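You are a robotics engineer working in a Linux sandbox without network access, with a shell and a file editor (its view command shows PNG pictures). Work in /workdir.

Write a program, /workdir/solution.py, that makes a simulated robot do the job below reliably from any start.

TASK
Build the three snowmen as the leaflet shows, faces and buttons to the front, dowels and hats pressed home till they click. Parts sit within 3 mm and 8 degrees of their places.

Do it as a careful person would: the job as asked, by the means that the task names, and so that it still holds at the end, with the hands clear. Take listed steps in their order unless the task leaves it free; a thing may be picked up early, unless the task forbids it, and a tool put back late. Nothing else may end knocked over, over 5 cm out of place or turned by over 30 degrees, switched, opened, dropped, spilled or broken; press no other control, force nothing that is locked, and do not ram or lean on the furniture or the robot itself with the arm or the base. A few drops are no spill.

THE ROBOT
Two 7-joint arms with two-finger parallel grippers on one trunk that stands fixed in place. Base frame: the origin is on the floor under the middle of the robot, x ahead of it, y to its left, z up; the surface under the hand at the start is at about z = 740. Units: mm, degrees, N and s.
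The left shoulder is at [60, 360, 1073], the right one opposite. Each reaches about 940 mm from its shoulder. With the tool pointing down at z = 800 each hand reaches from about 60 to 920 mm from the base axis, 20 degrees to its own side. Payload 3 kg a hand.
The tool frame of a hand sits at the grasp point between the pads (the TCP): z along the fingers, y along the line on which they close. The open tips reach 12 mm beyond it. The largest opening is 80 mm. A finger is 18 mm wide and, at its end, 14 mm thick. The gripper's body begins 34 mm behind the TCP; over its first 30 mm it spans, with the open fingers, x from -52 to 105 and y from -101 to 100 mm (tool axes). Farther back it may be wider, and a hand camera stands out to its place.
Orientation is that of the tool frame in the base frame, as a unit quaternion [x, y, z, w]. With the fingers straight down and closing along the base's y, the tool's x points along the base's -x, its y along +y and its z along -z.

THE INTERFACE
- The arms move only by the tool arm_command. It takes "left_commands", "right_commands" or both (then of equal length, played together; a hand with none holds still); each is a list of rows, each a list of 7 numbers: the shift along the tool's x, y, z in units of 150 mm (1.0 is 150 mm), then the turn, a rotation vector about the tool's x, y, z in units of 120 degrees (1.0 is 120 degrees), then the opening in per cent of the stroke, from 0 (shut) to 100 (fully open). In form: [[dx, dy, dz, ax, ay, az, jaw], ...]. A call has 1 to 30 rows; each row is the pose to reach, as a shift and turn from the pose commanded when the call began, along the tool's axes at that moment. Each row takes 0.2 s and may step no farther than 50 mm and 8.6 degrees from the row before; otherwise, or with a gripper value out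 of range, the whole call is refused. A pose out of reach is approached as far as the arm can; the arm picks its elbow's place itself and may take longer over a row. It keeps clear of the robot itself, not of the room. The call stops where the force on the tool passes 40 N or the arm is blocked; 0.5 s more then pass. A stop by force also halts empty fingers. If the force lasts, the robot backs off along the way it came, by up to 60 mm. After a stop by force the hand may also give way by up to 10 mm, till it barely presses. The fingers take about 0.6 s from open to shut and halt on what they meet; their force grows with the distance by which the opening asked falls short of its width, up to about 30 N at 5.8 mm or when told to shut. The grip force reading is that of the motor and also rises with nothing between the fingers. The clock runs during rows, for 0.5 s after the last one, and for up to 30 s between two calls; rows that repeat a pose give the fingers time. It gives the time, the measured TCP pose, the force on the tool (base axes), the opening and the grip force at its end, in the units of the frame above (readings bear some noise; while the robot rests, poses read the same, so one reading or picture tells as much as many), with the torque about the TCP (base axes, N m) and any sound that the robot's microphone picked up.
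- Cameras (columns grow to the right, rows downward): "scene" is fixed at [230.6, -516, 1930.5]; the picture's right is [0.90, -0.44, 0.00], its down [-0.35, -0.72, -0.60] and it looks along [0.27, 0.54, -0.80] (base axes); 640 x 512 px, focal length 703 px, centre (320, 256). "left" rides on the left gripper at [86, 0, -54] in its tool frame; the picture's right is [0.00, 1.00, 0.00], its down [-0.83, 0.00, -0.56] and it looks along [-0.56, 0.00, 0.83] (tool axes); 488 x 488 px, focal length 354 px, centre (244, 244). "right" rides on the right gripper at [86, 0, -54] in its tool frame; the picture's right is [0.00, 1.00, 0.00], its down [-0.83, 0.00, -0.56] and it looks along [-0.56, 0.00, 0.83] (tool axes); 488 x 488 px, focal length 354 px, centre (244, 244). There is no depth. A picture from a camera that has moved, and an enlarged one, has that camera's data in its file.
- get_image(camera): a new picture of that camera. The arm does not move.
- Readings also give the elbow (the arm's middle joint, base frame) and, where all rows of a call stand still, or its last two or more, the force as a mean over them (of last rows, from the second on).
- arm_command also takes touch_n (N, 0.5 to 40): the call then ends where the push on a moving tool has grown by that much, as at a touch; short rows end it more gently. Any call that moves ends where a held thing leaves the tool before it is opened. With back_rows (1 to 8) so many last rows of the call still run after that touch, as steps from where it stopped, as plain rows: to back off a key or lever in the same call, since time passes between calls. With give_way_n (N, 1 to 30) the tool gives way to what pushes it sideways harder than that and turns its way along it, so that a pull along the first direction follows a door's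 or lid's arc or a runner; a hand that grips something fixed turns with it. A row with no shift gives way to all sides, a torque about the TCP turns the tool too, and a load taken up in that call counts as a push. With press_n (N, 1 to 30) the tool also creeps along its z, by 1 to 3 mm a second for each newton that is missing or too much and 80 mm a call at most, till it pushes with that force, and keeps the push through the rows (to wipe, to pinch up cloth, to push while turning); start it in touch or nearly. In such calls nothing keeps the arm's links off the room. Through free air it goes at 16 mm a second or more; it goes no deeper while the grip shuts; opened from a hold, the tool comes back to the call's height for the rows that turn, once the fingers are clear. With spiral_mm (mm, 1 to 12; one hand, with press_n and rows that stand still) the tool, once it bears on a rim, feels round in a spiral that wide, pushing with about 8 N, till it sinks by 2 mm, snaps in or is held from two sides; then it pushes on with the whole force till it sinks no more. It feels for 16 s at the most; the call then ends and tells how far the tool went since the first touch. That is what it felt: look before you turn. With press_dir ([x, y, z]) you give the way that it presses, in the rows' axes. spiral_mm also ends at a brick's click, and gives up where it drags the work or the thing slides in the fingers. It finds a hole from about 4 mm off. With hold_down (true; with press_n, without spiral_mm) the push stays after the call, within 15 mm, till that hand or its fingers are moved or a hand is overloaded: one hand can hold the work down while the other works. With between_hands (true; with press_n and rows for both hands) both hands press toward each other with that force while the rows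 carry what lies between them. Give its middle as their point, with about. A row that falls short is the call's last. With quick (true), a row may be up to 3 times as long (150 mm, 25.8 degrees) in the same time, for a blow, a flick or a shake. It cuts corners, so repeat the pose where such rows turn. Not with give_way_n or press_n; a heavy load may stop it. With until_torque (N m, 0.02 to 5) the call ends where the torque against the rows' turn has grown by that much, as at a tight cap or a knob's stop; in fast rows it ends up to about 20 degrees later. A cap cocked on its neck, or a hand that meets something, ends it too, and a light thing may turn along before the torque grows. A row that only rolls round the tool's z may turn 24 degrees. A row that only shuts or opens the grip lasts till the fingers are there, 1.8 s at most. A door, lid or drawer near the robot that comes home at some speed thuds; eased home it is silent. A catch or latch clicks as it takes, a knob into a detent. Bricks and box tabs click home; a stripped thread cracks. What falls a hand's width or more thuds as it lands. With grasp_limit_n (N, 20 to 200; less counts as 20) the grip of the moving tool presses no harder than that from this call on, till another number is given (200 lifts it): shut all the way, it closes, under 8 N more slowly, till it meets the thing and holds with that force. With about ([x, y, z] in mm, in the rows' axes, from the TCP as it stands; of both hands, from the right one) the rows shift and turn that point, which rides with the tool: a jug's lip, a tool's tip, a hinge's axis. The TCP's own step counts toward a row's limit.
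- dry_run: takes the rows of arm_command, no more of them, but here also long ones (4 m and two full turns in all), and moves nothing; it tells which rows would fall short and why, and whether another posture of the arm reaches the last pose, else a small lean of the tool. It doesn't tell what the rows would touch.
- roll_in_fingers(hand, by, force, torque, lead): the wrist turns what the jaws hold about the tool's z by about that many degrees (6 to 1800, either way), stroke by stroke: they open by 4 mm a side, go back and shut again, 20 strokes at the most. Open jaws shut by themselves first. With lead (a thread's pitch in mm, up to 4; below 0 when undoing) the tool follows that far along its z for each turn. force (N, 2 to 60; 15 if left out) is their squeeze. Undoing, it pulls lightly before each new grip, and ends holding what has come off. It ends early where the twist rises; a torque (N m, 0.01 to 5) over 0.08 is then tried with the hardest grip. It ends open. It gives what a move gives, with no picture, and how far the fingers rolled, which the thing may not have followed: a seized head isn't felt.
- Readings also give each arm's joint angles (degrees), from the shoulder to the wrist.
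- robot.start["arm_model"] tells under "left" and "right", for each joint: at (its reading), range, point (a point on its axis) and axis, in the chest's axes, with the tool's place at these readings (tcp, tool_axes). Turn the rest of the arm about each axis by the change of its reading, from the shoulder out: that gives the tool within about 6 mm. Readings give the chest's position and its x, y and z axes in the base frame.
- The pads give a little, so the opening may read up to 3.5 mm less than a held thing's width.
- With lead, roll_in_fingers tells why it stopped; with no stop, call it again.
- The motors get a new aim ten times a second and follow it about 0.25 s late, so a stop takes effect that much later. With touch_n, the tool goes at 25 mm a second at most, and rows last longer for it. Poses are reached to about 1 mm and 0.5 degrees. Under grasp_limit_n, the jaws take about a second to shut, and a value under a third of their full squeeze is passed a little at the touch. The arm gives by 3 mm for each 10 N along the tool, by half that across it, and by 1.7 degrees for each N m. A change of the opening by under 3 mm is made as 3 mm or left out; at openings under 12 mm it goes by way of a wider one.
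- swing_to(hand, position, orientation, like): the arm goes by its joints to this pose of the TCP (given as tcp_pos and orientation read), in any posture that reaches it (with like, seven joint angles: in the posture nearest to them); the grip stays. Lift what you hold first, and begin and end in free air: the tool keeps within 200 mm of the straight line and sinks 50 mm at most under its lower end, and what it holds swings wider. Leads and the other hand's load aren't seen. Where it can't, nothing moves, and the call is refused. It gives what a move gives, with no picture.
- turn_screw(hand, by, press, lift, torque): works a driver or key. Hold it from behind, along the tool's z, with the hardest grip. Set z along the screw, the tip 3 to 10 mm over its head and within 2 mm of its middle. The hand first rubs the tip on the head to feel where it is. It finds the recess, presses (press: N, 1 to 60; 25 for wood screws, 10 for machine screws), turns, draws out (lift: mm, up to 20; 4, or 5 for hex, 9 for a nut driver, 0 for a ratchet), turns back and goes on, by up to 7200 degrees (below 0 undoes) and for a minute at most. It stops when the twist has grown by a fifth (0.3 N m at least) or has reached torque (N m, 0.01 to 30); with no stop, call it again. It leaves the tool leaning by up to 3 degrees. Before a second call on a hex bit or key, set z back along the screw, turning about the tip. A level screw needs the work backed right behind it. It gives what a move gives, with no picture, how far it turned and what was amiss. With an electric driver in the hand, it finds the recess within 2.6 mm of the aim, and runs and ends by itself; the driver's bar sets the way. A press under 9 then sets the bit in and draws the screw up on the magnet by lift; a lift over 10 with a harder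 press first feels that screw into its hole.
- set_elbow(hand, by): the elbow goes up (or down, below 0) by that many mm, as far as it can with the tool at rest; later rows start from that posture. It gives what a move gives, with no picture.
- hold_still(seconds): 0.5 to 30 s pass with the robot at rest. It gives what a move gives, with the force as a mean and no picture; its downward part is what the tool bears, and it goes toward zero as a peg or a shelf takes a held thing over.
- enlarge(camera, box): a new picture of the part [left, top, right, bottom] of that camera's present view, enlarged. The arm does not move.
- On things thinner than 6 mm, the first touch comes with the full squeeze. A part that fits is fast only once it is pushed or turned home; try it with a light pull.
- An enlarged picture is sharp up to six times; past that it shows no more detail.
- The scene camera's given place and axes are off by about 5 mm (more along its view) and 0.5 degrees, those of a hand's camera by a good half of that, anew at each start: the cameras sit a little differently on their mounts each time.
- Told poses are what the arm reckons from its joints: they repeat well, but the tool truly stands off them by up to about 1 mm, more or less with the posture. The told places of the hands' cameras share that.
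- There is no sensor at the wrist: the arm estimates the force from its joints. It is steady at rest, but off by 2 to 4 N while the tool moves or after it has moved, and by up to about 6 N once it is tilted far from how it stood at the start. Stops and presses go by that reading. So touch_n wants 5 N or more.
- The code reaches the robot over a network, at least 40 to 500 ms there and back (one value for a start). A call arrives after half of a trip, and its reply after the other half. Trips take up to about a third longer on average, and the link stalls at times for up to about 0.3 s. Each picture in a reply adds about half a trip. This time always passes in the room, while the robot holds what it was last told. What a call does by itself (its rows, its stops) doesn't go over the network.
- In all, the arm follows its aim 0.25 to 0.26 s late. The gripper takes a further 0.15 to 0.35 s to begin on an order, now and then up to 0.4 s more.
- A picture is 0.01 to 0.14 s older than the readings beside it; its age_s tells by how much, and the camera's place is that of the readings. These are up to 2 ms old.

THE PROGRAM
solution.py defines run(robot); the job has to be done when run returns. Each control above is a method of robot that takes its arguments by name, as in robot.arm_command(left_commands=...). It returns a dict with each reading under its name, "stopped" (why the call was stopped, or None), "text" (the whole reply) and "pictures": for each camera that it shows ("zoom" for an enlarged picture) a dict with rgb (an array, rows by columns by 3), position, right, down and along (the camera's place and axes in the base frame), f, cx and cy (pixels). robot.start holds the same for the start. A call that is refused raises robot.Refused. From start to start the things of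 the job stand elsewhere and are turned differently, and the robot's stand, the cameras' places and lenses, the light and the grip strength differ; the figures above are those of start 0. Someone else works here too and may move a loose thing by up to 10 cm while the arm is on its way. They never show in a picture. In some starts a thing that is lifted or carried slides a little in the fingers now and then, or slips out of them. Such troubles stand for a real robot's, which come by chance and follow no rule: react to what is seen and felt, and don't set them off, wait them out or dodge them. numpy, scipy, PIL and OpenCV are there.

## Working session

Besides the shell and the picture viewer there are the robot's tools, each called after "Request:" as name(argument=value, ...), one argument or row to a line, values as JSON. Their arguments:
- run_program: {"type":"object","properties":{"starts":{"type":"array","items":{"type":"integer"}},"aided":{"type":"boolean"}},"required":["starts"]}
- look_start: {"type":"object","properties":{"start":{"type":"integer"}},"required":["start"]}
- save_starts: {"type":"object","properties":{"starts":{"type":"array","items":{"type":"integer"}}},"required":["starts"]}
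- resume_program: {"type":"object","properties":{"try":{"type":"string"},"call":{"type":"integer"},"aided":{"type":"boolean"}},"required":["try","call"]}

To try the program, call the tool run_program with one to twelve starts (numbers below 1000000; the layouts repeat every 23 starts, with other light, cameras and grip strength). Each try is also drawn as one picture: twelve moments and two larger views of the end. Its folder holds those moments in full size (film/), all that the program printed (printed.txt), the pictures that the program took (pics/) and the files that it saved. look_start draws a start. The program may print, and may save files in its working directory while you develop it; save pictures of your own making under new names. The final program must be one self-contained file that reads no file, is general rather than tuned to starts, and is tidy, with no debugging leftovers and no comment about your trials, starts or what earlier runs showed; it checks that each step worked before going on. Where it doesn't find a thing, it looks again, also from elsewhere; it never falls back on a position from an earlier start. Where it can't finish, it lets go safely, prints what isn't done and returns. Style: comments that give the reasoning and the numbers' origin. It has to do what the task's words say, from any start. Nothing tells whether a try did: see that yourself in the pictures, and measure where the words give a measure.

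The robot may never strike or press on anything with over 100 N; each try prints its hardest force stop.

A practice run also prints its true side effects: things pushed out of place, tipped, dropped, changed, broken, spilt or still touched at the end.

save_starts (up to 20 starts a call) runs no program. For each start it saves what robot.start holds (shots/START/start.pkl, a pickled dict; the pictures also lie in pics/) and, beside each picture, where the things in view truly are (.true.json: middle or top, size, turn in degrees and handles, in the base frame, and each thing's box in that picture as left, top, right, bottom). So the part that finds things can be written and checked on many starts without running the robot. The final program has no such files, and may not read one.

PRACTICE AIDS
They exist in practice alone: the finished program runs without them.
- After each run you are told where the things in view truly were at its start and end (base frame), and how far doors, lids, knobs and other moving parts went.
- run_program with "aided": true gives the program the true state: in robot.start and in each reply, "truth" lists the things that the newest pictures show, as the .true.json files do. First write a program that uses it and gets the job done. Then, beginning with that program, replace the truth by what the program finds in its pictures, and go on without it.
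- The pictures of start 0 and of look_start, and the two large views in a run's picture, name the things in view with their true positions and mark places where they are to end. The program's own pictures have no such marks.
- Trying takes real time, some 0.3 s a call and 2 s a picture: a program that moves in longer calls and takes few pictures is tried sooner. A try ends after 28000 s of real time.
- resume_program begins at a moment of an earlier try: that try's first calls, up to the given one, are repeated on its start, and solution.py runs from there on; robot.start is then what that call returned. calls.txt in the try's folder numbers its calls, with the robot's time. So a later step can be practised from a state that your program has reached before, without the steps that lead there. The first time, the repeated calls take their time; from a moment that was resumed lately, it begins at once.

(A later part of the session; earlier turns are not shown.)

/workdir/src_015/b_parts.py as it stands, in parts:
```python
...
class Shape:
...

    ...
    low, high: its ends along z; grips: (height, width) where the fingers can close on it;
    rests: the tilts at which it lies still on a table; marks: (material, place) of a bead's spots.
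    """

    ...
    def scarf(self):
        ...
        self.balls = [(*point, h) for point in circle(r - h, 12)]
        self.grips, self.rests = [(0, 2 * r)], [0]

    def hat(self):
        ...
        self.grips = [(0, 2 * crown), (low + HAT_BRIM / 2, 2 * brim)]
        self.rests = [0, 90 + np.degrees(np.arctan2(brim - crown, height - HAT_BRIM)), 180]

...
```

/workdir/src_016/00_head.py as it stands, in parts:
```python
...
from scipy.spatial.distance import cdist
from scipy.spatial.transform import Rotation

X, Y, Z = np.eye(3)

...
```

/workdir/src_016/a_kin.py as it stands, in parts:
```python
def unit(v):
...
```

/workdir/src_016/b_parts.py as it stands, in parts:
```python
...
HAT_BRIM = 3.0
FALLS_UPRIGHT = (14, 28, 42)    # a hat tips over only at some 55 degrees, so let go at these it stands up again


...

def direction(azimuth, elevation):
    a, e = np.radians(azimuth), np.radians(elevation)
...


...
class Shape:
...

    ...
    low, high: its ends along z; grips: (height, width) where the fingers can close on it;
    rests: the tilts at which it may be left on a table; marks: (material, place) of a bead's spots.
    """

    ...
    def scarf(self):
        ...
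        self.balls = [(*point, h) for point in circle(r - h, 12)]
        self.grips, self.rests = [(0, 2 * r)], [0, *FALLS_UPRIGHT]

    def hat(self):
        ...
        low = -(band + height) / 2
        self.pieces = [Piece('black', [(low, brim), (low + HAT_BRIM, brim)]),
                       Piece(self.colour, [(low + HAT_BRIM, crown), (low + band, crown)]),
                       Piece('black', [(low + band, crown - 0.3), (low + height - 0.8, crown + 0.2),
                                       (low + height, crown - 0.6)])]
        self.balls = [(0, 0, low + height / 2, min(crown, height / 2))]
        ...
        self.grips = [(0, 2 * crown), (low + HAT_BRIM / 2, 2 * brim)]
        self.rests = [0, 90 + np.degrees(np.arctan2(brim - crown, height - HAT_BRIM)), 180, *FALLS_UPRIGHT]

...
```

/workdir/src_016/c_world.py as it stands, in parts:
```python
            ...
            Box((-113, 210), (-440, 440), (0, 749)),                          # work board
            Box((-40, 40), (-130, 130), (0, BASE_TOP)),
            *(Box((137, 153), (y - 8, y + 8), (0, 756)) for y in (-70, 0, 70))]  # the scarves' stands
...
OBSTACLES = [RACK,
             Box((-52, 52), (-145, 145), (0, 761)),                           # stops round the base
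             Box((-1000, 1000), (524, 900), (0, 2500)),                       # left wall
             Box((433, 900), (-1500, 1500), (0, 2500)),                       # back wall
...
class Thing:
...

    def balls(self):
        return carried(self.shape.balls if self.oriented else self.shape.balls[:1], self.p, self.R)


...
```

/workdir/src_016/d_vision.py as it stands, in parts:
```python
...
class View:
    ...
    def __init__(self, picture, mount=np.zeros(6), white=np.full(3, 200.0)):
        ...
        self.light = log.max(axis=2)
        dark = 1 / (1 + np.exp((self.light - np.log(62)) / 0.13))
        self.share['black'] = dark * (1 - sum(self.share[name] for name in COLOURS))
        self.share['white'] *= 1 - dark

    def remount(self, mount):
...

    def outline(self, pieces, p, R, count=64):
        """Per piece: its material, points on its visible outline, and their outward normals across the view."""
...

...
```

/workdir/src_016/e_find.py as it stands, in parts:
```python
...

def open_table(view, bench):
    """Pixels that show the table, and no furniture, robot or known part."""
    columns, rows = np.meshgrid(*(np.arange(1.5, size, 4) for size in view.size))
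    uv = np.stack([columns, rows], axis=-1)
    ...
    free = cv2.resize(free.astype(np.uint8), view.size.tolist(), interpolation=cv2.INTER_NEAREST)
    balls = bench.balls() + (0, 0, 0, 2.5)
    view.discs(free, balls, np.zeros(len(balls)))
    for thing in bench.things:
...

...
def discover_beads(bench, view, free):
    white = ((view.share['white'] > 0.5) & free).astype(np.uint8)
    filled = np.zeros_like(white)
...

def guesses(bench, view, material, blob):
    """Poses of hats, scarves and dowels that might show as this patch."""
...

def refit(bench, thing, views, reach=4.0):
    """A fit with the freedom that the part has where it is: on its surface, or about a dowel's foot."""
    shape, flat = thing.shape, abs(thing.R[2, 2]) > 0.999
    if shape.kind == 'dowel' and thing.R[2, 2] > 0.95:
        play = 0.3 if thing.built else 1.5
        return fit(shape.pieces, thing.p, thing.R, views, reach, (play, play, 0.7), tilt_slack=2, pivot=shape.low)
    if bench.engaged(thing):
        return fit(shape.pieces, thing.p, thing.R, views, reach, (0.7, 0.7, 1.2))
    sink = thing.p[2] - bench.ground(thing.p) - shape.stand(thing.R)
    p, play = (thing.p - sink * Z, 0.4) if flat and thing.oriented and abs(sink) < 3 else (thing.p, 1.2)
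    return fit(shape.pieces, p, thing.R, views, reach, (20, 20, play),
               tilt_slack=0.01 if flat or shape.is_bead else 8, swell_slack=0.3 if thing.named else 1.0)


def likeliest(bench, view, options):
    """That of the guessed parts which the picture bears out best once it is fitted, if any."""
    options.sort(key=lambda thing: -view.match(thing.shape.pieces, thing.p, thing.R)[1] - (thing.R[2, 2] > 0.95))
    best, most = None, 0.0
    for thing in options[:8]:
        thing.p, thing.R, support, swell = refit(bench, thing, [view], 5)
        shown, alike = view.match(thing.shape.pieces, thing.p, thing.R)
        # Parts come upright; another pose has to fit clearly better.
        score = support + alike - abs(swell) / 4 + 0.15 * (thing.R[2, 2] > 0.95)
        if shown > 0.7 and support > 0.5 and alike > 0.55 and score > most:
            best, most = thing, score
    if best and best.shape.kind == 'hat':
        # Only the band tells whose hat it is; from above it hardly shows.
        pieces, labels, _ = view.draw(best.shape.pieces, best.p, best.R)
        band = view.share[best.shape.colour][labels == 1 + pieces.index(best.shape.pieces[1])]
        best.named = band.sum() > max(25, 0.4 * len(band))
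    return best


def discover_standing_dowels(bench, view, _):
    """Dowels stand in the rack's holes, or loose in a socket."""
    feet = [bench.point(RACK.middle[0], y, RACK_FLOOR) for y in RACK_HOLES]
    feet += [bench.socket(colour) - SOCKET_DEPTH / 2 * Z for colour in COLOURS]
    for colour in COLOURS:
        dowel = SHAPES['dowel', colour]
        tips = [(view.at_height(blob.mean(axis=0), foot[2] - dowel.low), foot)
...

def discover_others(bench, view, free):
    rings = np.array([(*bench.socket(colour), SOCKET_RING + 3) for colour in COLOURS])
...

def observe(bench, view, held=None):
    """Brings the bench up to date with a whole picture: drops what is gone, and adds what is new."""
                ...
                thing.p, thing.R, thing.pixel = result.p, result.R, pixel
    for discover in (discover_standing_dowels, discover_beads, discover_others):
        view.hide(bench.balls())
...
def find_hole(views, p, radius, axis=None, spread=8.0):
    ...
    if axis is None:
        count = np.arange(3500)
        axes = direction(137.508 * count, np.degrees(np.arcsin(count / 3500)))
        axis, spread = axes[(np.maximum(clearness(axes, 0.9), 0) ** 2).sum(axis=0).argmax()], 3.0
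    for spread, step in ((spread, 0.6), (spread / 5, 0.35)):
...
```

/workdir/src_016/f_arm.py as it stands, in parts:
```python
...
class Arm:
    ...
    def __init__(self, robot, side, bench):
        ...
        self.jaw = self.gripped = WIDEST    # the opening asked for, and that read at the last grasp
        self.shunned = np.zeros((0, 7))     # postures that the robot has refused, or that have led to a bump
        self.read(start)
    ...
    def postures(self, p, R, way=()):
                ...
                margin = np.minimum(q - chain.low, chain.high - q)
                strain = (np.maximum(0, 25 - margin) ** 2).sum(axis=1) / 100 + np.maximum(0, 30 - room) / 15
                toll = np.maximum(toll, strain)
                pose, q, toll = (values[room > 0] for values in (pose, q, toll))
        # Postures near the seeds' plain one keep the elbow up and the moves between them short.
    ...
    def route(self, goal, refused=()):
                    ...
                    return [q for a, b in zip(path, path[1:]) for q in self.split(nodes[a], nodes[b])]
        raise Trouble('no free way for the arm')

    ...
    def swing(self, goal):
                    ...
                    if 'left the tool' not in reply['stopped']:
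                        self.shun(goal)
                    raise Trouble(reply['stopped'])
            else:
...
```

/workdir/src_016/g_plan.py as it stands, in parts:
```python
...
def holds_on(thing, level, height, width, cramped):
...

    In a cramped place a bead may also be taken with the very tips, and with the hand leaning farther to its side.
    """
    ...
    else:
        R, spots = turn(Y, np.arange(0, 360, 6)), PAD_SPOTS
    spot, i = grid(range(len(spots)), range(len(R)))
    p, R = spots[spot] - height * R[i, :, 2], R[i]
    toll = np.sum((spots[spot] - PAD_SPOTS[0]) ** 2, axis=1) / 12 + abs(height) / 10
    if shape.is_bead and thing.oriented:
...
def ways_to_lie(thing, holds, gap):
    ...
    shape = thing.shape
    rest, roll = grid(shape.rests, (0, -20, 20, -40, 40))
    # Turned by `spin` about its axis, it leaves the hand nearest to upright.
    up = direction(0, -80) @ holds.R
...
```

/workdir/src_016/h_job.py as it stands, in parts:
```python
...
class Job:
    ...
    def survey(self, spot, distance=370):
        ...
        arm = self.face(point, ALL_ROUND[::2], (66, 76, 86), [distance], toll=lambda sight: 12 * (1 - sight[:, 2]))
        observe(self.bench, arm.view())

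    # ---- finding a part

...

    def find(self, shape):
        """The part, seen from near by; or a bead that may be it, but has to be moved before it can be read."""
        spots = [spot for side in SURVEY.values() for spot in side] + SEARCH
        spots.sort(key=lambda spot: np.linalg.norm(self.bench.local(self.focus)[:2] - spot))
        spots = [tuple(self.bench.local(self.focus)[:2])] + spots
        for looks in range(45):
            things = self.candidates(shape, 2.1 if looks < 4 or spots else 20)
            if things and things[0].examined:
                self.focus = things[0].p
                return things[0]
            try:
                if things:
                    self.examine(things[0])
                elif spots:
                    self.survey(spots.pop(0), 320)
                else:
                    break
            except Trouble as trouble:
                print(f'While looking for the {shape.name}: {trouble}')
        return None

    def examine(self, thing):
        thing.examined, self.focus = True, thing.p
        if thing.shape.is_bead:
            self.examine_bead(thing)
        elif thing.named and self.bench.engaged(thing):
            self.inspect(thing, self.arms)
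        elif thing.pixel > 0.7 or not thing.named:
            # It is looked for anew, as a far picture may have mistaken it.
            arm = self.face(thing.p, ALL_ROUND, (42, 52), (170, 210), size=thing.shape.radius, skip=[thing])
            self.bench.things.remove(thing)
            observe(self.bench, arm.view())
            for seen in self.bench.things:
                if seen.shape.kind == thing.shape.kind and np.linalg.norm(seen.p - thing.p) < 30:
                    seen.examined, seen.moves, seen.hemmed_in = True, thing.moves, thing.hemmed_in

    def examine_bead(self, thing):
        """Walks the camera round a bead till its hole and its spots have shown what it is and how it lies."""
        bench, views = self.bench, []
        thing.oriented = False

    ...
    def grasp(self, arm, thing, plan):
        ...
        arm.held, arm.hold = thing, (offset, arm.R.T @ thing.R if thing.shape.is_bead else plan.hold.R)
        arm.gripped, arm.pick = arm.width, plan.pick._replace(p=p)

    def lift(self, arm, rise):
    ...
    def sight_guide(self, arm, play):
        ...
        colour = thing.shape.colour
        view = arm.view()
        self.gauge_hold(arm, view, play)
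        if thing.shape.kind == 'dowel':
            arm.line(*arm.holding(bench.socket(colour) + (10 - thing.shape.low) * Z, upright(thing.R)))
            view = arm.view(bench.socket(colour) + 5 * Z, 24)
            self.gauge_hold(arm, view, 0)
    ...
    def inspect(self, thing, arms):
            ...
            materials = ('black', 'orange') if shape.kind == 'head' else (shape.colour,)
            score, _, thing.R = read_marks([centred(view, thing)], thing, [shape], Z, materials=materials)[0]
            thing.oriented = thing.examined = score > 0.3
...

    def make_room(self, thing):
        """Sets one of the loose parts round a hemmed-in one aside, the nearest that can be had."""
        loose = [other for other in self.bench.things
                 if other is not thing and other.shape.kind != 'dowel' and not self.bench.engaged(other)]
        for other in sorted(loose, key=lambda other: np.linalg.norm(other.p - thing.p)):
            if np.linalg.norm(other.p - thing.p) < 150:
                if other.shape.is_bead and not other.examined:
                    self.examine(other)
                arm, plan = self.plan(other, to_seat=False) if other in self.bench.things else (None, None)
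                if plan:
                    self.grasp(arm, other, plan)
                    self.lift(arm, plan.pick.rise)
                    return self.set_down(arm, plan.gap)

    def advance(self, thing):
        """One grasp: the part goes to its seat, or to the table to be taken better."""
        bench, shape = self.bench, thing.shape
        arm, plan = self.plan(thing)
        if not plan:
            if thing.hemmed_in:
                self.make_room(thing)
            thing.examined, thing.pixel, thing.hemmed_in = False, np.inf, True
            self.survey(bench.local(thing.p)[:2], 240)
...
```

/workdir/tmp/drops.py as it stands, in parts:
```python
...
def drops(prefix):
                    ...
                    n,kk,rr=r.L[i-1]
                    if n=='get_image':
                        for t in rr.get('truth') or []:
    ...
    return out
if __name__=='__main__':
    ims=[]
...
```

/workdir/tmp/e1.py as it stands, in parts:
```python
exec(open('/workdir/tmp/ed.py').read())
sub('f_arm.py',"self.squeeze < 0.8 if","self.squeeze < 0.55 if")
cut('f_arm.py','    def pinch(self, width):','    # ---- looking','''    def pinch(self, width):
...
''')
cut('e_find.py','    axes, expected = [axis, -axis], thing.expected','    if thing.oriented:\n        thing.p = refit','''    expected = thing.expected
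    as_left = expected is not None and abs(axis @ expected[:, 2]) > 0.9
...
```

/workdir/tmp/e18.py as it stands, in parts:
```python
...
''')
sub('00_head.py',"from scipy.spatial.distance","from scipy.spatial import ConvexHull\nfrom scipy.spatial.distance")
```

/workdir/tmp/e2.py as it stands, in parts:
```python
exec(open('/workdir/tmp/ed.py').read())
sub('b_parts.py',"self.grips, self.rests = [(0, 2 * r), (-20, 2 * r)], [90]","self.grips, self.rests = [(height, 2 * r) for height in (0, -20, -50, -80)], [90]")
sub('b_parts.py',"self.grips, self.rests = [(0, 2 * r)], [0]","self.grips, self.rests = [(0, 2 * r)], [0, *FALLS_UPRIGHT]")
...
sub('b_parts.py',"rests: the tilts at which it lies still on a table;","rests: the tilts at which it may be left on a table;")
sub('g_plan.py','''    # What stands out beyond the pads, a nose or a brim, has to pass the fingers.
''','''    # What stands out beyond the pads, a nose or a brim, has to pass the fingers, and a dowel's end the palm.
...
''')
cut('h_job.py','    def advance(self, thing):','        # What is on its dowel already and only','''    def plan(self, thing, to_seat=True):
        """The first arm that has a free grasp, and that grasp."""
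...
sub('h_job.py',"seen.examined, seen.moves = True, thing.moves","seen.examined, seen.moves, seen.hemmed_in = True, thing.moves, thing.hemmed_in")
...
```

View /workdir/tmp/g.png

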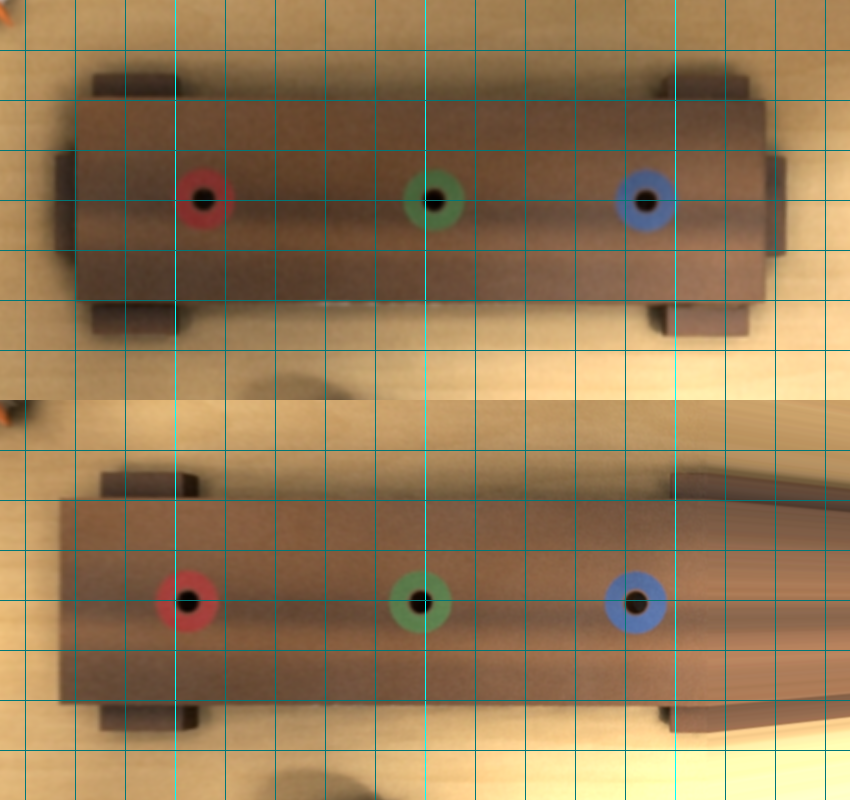

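```bash
cd /workdir && cat > tmp/e3.py <<'E'
exec(open('/workdir/tmp/ed.py').read())
sub('c_world.py',"Box((-40, 40), (-130, 130), (0, BASE_TOP)),","Box((-40, 40), (-133, 137), (0, BASE_TOP)),")
sub('c_world.py',"             Box((-52, 52), (-145, 145), (0, 761)),                           # stops round the base\n",
"""             Box((-53, 53), (98, 135), (0, 759)),                             # stops round the base
             Box((-53, 53), (-131, -96), (0, 759)),
             Box((-21, 21), (-146, 150), (0, 759)),
""")
sub('d_vision.py',"""        self.share['black'] = dark * (1 - sum(self.share[name] for name in COLOURS))
        self.share['white'] *= 1 - dark
""","""        plain = 1 - sum(self.share[name] for name in COLOURS)
        self.share['black'] = dark * plain
        self.share['white'] *= 1 - dark
        # Unlike the dark base and the shadows, a hat has at most 16 more red than blue. Where it has
        # next to none more, as on its lit top, it reads up to 90.
        limit = np.clip(62 * np.exp(3 * (0.15 - a + b)), 58, 92)
        self.share['hat'] = plain * expit((np.log(limit) - self.light) / 0.13) * expit(
            (16 - self.rgb[..., 0] + self.rgb[..., 2]) / 2)
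""")
sub('d_vision.py',"dark = 1 / (1 + np.exp((self.light - np.log(62)) / 0.13))","dark = expit((np.log(62) - self.light) / 0.13)")
sub('00_head.py',"from scipy.spatial.transform import Rotation\n","from scipy.spatial.transform import Rotation\nfrom scipy.special import expit\n")
sub('d_vision.py',"    def outline(self, pieces",'''    def cover(self, pieces, p, R):
        """By how many square mm the part's colours outweigh all others inside its outline."""
        pieces, labels, _ = self.draw(pieces, p, R)
        labels *= self.front > np.linalg.norm(p - self.eye)
        return self.pixel(p) ** 2 * sum((2 * self.share[piece.material][labels == label] - 1).sum()
                                        for label, piece in enumerate(pieces, 1))

    def outline(self, pieces''')
s=open('/workdir/src/b_parts.py').read()
s=s.replace("Piece('black',","Piece('hat',").replace("""(low + height - 0.8, crown + 0.2),
                                       (low + height, crown - 0.6)])]""","""(low + height - 0.8, crown + 0.2),
                                     (low + height, crown - 0.6)])]""")
open('/workdir/src/b_parts.py','w').write(s)
sub('b_parts.py',"def direction(azimuth, elevation):",'''def dome(count):
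    """Directions spread evenly over the upper half of a sphere, along a spiral of golden angles."""
    return direction(137.508 * np.arange(count), np.degrees(np.arcsin(np.arange(count) / count)))


def direction(azimuth, elevation):''')
sub('e_find.py',"""        count = np.arange(3500)
        axes = direction(137.508 * count, np.degrees(np.arcsin(count / 3500)))
""","        axes = dome(3500)\n")
sub('e_find.py',"    white = ((view.share['white'] > 0.5) & free)","    white = ((view.share['white'] > 0.5) & (view.share['hat'] < 0.5) & free)")
cut('e_find.py','def open_table(view, bench):','    columns, rows = np.meshgrid','''def open_table(view, bench):
    """Pixels that show the table, and no furniture, robot, painted ring or known part."""
''')
sub('e_find.py',"    balls = bench.balls() + (0, 0, 0, 2.5)\n","    balls = np.vstack([bench.balls()] + [(*bench.socket(colour), SOCKET_RING) for colour in COLOURS]) + (0, 0, 0, 2.5)\n")
cut('e_find.py','def guesses(bench','def refit(bench','')
cut('e_find.py','def refit(bench','def discover_standing_dowels','''def refit(bench, thing, views, reach=4.0):
    """A fit with the freedom that the part has where it is: on its surface, or about a dowel's foot."""
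    shape, flat = thing.shape, abs(thing.R[2, 2]) > 0.999
    if thing.is_standing_dowel():
        play = 0.3 if thing.built else 1.5
        return fit(shape.pieces, thing.p, thing.R, views, reach, (play, play, 0.7), tilt_slack=2, pivot=shape.low)
    if bench.engaged(thing):
        return fit(shape.pieces, thing.p, thing.R, views, reach, (0.7, 0.7, 1.2))
    sink = thing.p[2] - bench.ground(thing.p) - shape.stand(thing.R)
    p, play = (thing.p - sink * Z, 0.4) if flat and thing.oriented and abs(sink) < 3 else (thing.p, 1.2)
    return fit(shape.pieces, p, thing.R, views, reach, (20, 20, play if shape.is_bead else 0.3),
               tilt_slack=0.01 if flat or shape.is_bead else 0.3, swell_slack=0.3 if thing.named else 1.0)


def band_shows(thing, views):
    """Only the band tells whose hat it is; from above it hardly shows."""
    band = []
    for view in views:
        pieces, labels, _ = view.draw(thing.shape.pieces, thing.p, thing.R)
        band += list(view.share[thing.shape.colour][labels == 1 + pieces.index(thing.shape.pieces[1])])
    return sum(band) > max(25, 0.4 * len(band))


def likeliest(bench, view, options):
    """That of the guessed parts which the picture bears out best once it is fitted, if any."""
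    options.sort(key=lambda thing: -view.match(thing.shape.pieces, thing.p, thing.R)[1])
    best, most = None, 0.0
    for thing in options[:8]:
        thing.p, thing.R, support, swell = refit(bench, thing, [view], 5)
        shown, alike = view.match(thing.shape.pieces, thing.p, thing.R)
        score = support + alike - abs(swell) / 4
        if shown > 0.7 and support > 0.5 and alike > 0.55 and score > most:
            best, most = thing, score
    if best and best.shape.kind == 'hat':
        best.named = band_shows(best, [view])
    return best


''')
cut('e_find.py','def discover_others(','def observe(','''def patches_of(view, shape, free):
    """Middles (pixels) of the free patches that have about the size and the colour of a scarf, hat or dowel's tip."""
    blobs = [(blob.mean(axis=0), len(blob)) for blob in view.blobs(shape.pieces[-1].material, free)]
    least = 200 if shape.kind == 'hat' else 50
    return [uv for uv, count in blobs if least < count * view.pixel(view.at_height(uv, BASE_TOP)) ** 2 < 2500]


def discover_upright(bench, view, free):
    """Hats and scarves that stand as they came."""
    for shapes in [[SHAPES['hat', colour] for colour in COLOURS]] + [[SHAPES['scarf', colour]] for colour in COLOURS]:
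        for uv in patches_of(view, shapes[0], free):
            yield likeliest(bench, view, [Thing(shape, place - (shape.low + shape.high) / 2 * Z, np.eye(3)) for shape in shapes
                                          for place in resting(bench, view, uv, (shape.high - shape.low) / 2)])


''')
sub('e_find.py',"discover_beads, discover_others)","discover_beads, discover_upright)")
sub('c_world.py',"    def balls(self):\n        return carried(self.shape.balls if",'''    def is_standing_dowel(self):
        return self.shape.kind == 'dowel' and self.R[2, 2] > 0.95

    def balls(self):
        return carried(self.shape.balls if''')
open('/workdir/src/e_find.py','a').write('''

def triangulate(bench, views, material, p):
    """The middle of the free patch of a material near p, from the pictures that show it; None if only one does."""
    rays = [view.ray(np.argwhere((view.share[material] > 0.5) & open_table(view, bench))[:, ::-1]) for view in views]
    for reach in 40, 30, 25:
        across, eyes = [], []
        for view, all_rays in zip(views, rays):
            near = all_rays[np.linalg.norm(np.cross(all_rays, p - view.eye), axis=1) < reach]
            if len(near) * view.pixel(p) ** 2 > 40:
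                middle = unit(near.mean(axis=0))
                across.append(np.eye(3) - np.outer(middle, middle))
                eyes.append(view.eye)
        if len(eyes) < 2:
            return None
        p = np.linalg.solve(sum(across) + 1e-3 * np.eye(3), np.einsum('nij,nj->i', across, eyes) + 1e-3 * p)
    return p


def read_part(bench, views, shapes, near):
    """The scarf, hat or dowel near a place, in whatever pose it has fallen, from close pictures; or None."""
    middle = triangulate(bench, views, shapes[0].pieces[-1].material, near)
    if middle is None:
        return None
    guesses = []
    for shape, axis in product(shapes, [Z, *dome(60)] + ([] if shapes[0].is_soft else [-Z, *-dome(60)])):
        painted = [piece for piece in shape.pieces if piece.material]
        p, R = middle - axis * (painted[0].span[0] + painted[-1].span[1]) / 2, align(Z, axis)
        guesses.append((sum(view.cover(painted, p, R) for view in views), shape, painted, p, R))
    best, most = None, 0.0
    for _, shape, painted, p, R in sorted(guesses, key=lambda guess: -guess[0])[:8]:
        # A dowel's bare shaft is too faint to lead the fit, but it tells which end of the paint is the tip.
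        for pieces in painted, shape.pieces:
            p, R, support, _ = fit(pieces, p, R, views, 5.0, (10, 10, 10), tilt_slack=12)
        thing = settled(bench, Thing(shape, p, R))
        alike = np.mean([view.match(shape.pieces, p, R)[1] for view in views])
        if bench.room(thing.balls()[None], SURFACES)[0] > -5 and support > 0.4 and alike > 0.55 and support + alike > most:
            best, most = thing, support + alike
    if best and len(shapes) > 1:
        best.named = band_shows(best, views)
    return best


def settled(bench, thing):
    """Puts a part that is measured within 3 mm of lying on a surface exactly there."""
    shape, axis = thing.shape, thing.R[:, 2]
    for rest in shape.rests:
        R = align(axis, direction(np.degrees(np.arctan2(axis[1], axis[0])), 90 - rest)) @ thing.R
        p = np.append(thing.p[:2], bench.ground(thing.p) + shape.stand(R))
        if np.linalg.norm(p - thing.p + shape.points @ (R - thing.R).T, axis=1).max() < 3:
            thing.p, thing.R = p, R
    return thing
''')
# rests / falls
sub('b_parts.py',"self.grips, self.rests = [(0, 2 * r)], [0, *FALLS_UPRIGHT]","self.grips, self.rests = [(0, 2 * r)], [0]")
sub('b_parts.py',"height - HAT_BRIM)), 180, *FALLS_UPRIGHT]","height - HAT_BRIM)), 180]")
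sub('b_parts.py',"FALLS_UPRIGHT = (14, 28, 42)    # a hat tips over only at some 55 degrees, so let go at these it stands up again\n","")
sub('b_parts.py',"rests: the tilts at which it may be left on a table;","rests: the tilts at which it lies still on a table;")
sub('g_plan.py',"    rest, roll = grid(shape.rests, (0, -20, 20, -40, 40))\n","""    # A hat tips over only at some 55 degrees and a scarf at more, so let go at less they stand up again.
    rest, roll = grid(shape.rests + [14, 28, 42] * (shape.kind in ('hat', 'scarf')), (0, -20, 20, -40, 40))
""")
sub('g_plan.py',"        R, spots = turn(Y, np.arange(0, 360, 6)), PAD_SPOTS\n","""        R, spots = turn(Y, np.arange(0, 360, 6)), PAD_SPOTS
        if cramped and shape.kind != 'dowel':
            spots = np.vstack([spots, [(x, 0, z) for x in (-6, -3, 0, 3, 6) for z in (12, 14.5)]])
""")
sub('g_plan.py',"    In a cramped place a bead may also be taken with the very tips, and with the hand leaning farther to its side.","    In a cramped place it may also be taken with the very tips, and a bead with the hand leaning farther to its side.")
sub('f_arm.py',"        raise Trouble('no free way for the arm')","        self.shun(goal)\n        raise Trouble('no free way for the arm')")
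sub('f_arm.py',"""                strain = (np.maximum(0, 25 - margin) ** 2).sum(axis=1) / 100 + np.maximum(0, 30 - room) / 15
""","""                strain = (np.maximum(0, 25 - margin) ** 2).sum(axis=1) / 100
                strain += np.maximum(0, 30 - room) / 15 + np.maximum(0, 8 - room)
""")
sub('f_arm.py',"# postures that the robot has refused, or that have led to a bump","# postures that couldn't be got to, or that have led to a bump")
sub('h_job.py',"        observe(self.bench, arm.view())\n\n    # ---- finding a part","        view = arm.view()\n        observe(self.bench, view)\n        return view\n\n    # ---- finding a part")
cut('h_job.py','    def find(self, shape):','    def examine_bead(self','''    def find(self, shape):
        """The part, seen from near by; or a bead that may be it, but has to be moved before it can be read."""
        bench, focus = self.bench, self.focus
        spots = [spot for side in SURVEY.values() for spot in side] + SEARCH
        spots = [bench.local(focus)[:2]] + sorted(spots, key=lambda spot: np.linalg.norm(bench.local(focus)[:2] - spot))
        strays, tried = [], np.zeros((0, 3))        # patches of its colour that no known part explains
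        for looks in range(45):
            things = self.candidates(shape, 2.1 if looks < 4 or spots else 20)
            if things and things[0].examined:
                self.focus = things[0].p
                return things[0]
            try:
                if things:
                    self.examine(things[0])
                elif strays:
                    place = strays.pop(0)
                    if np.count_nonzero(cdist([place], tried) < 25) < 2:
                        tried = np.vstack([tried, place])
                        self.examine_part(shape, place)
                elif spots:
                    view = self.survey(spots.pop(0), 320)
                    patches = [] if shape.is_bead else patches_of(view, shape, open_table(view, bench))
                    strays = sorted((view.at_height(uv, TABLE_TOP + 20) for uv in patches),
                                    key=lambda place: np.linalg.norm(place - focus))[:3]
                else:
                    break
            except Trouble as trouble:
                print(f'While looking for the {shape.name}: {trouble}')
        return None

    def examine(self, thing):
        bench, thing.examined, self.focus = self.bench, True, thing.p
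        if thing.shape.is_bead:
            self.examine_bead(thing)
        elif thing.named and bench.engaged(thing):
            self.inspect(thing, self.arms)
        elif not thing.is_standing_dowel():
            # It is looked for anew, as a far picture may have mistaken it.
            bench.things.remove(thing)
            seen = self.examine_part(thing.shape, thing.p)
            if seen:
                seen.moves, seen.hemmed_in = thing.moves, thing.hemmed_in
        elif thing.pixel > 0.7:
            observe(bench, self.face(thing.p, ALL_ROUND, (42, 52), (170, 210), skip=[thing]).view())

    def examine_part(self, shape, place):
        """Close pictures from two or three sides show a scarf, hat or dowel however it lies. Returns it, or None."""
        bench, views = self.bench, []
        shapes = [shape] + [other for other in SHAPES.values()
                            if other.kind == shape.kind == 'hat' and other is not shape and not bench.known(other)]
        # The hand has to keep off it though it isn't known yet.
        blank = Thing(SHAPES['ball', 'red'], place, np.eye(3))

        def toll(sight):
            return sum(np.maximum(0, 60 - angle(sight, view.eye - place)) / 3 for view in views) + 3 * sight[:, 2]

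        for _ in range(3):
            bench.things.append(blank)
            try:
                arm = self.face(place, ALL_ROUND, (42, 55, 68), (170, 210), size=20, skip=[blank], toll=toll)
            finally:
                bench.things.remove(blank)
            views.append(arm.view())
            thing = read_part(bench, views, shapes, place)
            if thing:
                thing.examined, thing.pixel = True, views[-1].pixel(thing.p)
                bench.things.append(thing)
                return thing
        return None

''')
sub('h_job.py',"        arm.gripped, arm.pick = arm.width, plan.pick._replace(p=p)\n","        thing.p, thing.R = arm.p + arm.R @ offset, arm.R @ arm.hold[1]\n        arm.gripped, arm.pick = arm.width, plan.pick._replace(p=p)\n")
sub('h_job.py',"[shape], Z, materials=materials)[0]","[shape], Z, 1.0, materials)[0]")
cut('h_job.py','    def make_room(self, thing):','    def advance(self','''    def make_room(self, thing):
        """Where loose parts hem one in, sets aside that which is most in the way of the hand."""
        bench, everything = self.bench, self.bench.things
        loose = [other for other in everything
                 if other is not thing and other.shape.kind != 'dowel' and not bench.engaged(other)]
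        bench.things = [other for other in everything if other not in loose]
        wish = plan_move(self.arms[0], thing) or plan_move(self.arms[1], thing)
        bench.things = everything

        def room(other):
            return bench.hand_room(wish.pick.p[None], wish.pick.R[None], wish.gap, set(everything) - {other})[0]

        for other in sorted(loose, key=room)[:3] if wish else []:
            if not other.examined and other.shape.is_bead:
                self.examine(other)
            arm, plan = self.plan(other, to_seat=False) if other in bench.things else (None, None)
            if plan:
                self.grasp(arm, other, plan)
                self.lift(arm, plan.pick.rise)
                return self.set_down(arm, plan.gap)

''')
E
python3 tmp/e3.py && ./mk.sh
cat > tmp/t36.py <<'E'
exec(open('/workdir/tmp/drops.py').read().split("if __name__")[0])
extra={('016_start48','blue','dowel'):((705,-95,753),140),('016_start65','blue','dowel'):((758,-128,753),260)}
for r,run,c,k,pics,ok in drops('016'):
    if k in BEADS: continue
    sh=SHAPES[k,c];b=r.bench
    if (run,c,k) in extra:
        p,i0=extra[run,c,k];pics=[(i,dict(centre=p,tilt=90)) for i in range(i0,i0+400) if r.L[i-1][0]=='get_image']
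    if len(pics)<5: continue
    P=np.array(pics[0][1]['centre'],float);pics=[x for x in pics if np.linalg.norm(P-x[1]['centre'])<2][:30]
    vs=[]
    for i,t in pics:
        restore(r,i);b.things=[x for x in b.things if x.built or np.linalg.norm(x.p-P)>(80 if k=='dowel' else 30) and x.shape is not sh]
        v=r.view(i)
        if v.shows(P+circle(25,8)).all() and v.pixel(P)<1.3:
            st=[v.at_height(uv,760) for uv in patches_of(v,sh,open_table(v,b))]
            near=[s for s in st if np.linalg.norm(s-P)<(85 if k=='dowel' else 30)]
            vs.append((v.pixel(P),v,near,len(st)-len(near)))
    vs.sort(key=lambda x:x[0]);out=f'{run[-2:]} {c} {k} {b.local(P).round()} t{pics[0][1]["tilt"]} patch {sum(bool(x[2]) for x in vs)}/{len(vs)} false {sum(x[3] for x in vs)}'
    vs=[x for x in vs if x[2]]
    pair=next(((x,y) for n,y in enumerate(vs) for x in vs[:n] if angle(x[1].eye-P,y[1].eye-P)>35),None)
    if pair:
        t=time.time();x=read_part(b,[pair[0][1],pair[1][1]],[sh] if k!='hat' else [SHAPES['hat',cc] for cc in COLOURS],pair[0][2][0])
        out+=f' px {pair[0][0]:.1f},{pair[1][0]:.1f} {time.time()-t:.0f}s '+(f'{x.shape.name} {x.named} err {(x.p+x.R[:,2]*(x.shape.low+x.shape.high)/2-P).round(1)} tilt {angle(x.R[:,2],Z):.0f}' if x else 'NONE')
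    print(out,flush=True)
E
python3 tmp/t36.py
```

```text
unused: [] ['misses', 'clearness', 'fitted']
2195 solution.py
46 green dowel [ 164. -243.  776.] t116 patch 5/5 false 1 px 0.5,0.8 0s green dowel True err [-0.3  1.  -0.3] tilt 116
48 blue dowel [ 106. -270.  753.] t90 patch 3/3 false 0
48 green scarf [ 30.  43. 773.] t0 patch 5/5 false 2
48 blue scarf [ 53. 249. 753.] t180 patch 2/2 false 0
49 green scarf [ 25.  37. 773.] t0 patch 23/23 false 4
51 blue scarf [ 53. -38. 753.] t0 patch 5/5 false 0
51 green hat [123. -99. 763.] t106 patch 7/7 false 17 px 0.5,0.6 1s green hat True err [ 0.5  0.2 -0. ] tilt 108
55 red scarf [ 56.  35. 762.] t36 patch 6/6 false 1 px 0.4,0.6 0s red scarf True err [-1.8 -0.6 -0.7] tilt 36
55 green hat [  27. -200.  763.] t106 patch 3/3 false 2 px 0.4,0.6 1s green hat True err [-0.1  0.5  0. ] tilt 108
56 red dowel [129. -53. 753.] t90 patch 5/5 false 0 px 0.3,0.4 0s NONE
56 red hat [-32.  34. 782.] t0 patch 2/2 false 41
64 green scarf [ 27.  39. 773.] t0 patch 21/21 false 0
64 blue scarf [-59. 279. 753.] t0 patch 1/1 false 0
64 red hat [-141.  -36.  756.] t104 patch 0/10 false 160
64 green hat [-59. -36. 761.] t0 patch 9/9 false 143 px 0.5,0.8 1s green hat True err [-1.5  3.3 -3.7] tilt 172
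65 blue dowel [ 110. -253.  753.] t90 patch 2/7 false 3 px 0.9,1.0 0s blue dowel True err [-2.2 -2.   2.5] tilt 97
66 green scarf [ 27.  40. 773.] t0 patch 14/14 false 0
66 blue scarf [-159.  380.  744.] t0 patch 2/2 false 0 px 0.5,0.9 0s blue scarf True err [-0.7 -1.1  1.8] tilt 7
66 red hat [-54.   6. 765.] t104 patch 4/6 false 50 px 0.5,0.6 1s red hat True err [-1.3 -0.8 -0.7] tilt 108
```

```bash
cd /workdir && wc -l src/*.py && cat tmp/t36.py
```

```text
    27 src/00_head.py
    91 src/a_kin.py
   118 src/b_parts.py
   184 src/c_world.py
   232 src/d_vision.py
   393 src/e_find.py
   295 src/f_arm.py
   254 src/g_plan.py
   601 src/h_job.py
  2195 total
exec(open('/workdir/tmp/drops.py').read().split("if __name__")[0])
extra={('016_start48','blue','dowel'):((705,-95,753),140),('016_start65','blue','dowel'):((758,-128,753),260)}
for r,run,c,k,pics,ok in drops('016'):
    if k in BEADS: continue
    sh=SHAPES[k,c];b=r.bench
    if (run,c,k) in extra:
        p,i0=extra[run,c,k];pics=[(i,dict(centre=p,tilt=90)) for i in range(i0,i0+400) if r.L[i-1][0]=='get_image']
    if len(pics)<5: continue
    P=np.array(pics[0][1]['centre'],float);pics=[x for x in pics if np.linalg.norm(P-x[1]['centre'])<2][:30]
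    vs=[]
    for i,t in pics:
        restore(r,i);b.things=[x for x in b.things if x.built or np.linalg.norm(x.p-P)>(80 if k=='dowel' else 30) and x.shape is not sh]
        v=r.view(i)
        if v.shows(P+circle(25,8)).all() and v.pixel(P)<1.3:
            st=[v.at_height(uv,760) for uv in patches_of(v,sh,open_table(v,b))]
            near=[s for s in st if np.linalg.norm(s-P)<(85 if k=='dowel' else 30)]
            vs.append((v.pixel(P),v,near,len(st)-len(near)))
    vs.sort(key=lambda x:x[0]);out=f'{run[-2:]} {c} {k} {b.local(P).round()} t{pics[0][1]["tilt"]} patch {sum(bool(x[2]) for x in vs)}/{len(vs)} false {sum(x[3] for x in vs)}'
    vs=[x for x in vs if x[2]]
    pair=next(((x,y) for n,y in enumerate(vs) for x in vs[:n] if angle(x[1].eye-P,y[1].eye-P)>35),None)
    if pair:
        t=time.time();x=read_part(b,[pair[0][1],pair[1][1]],[sh] if k!='hat' else [SHAPES['hat',cc] for cc in COLOURS],pair[0][2][0])
        out+=f' px {pair[0][0]:.1f},{pair[1][0]:.1f} {time.time()-t:.0f}s '+(f'{x.shape.name} {x.named} err {(x.p+x.R[:,2]*(x.shape.low+x.shape.high)/2-P).round(1)} tilt {angle(x.R[:,2],Z):.0f}' if x else 'NONE')
    print(out,flush=True)
```

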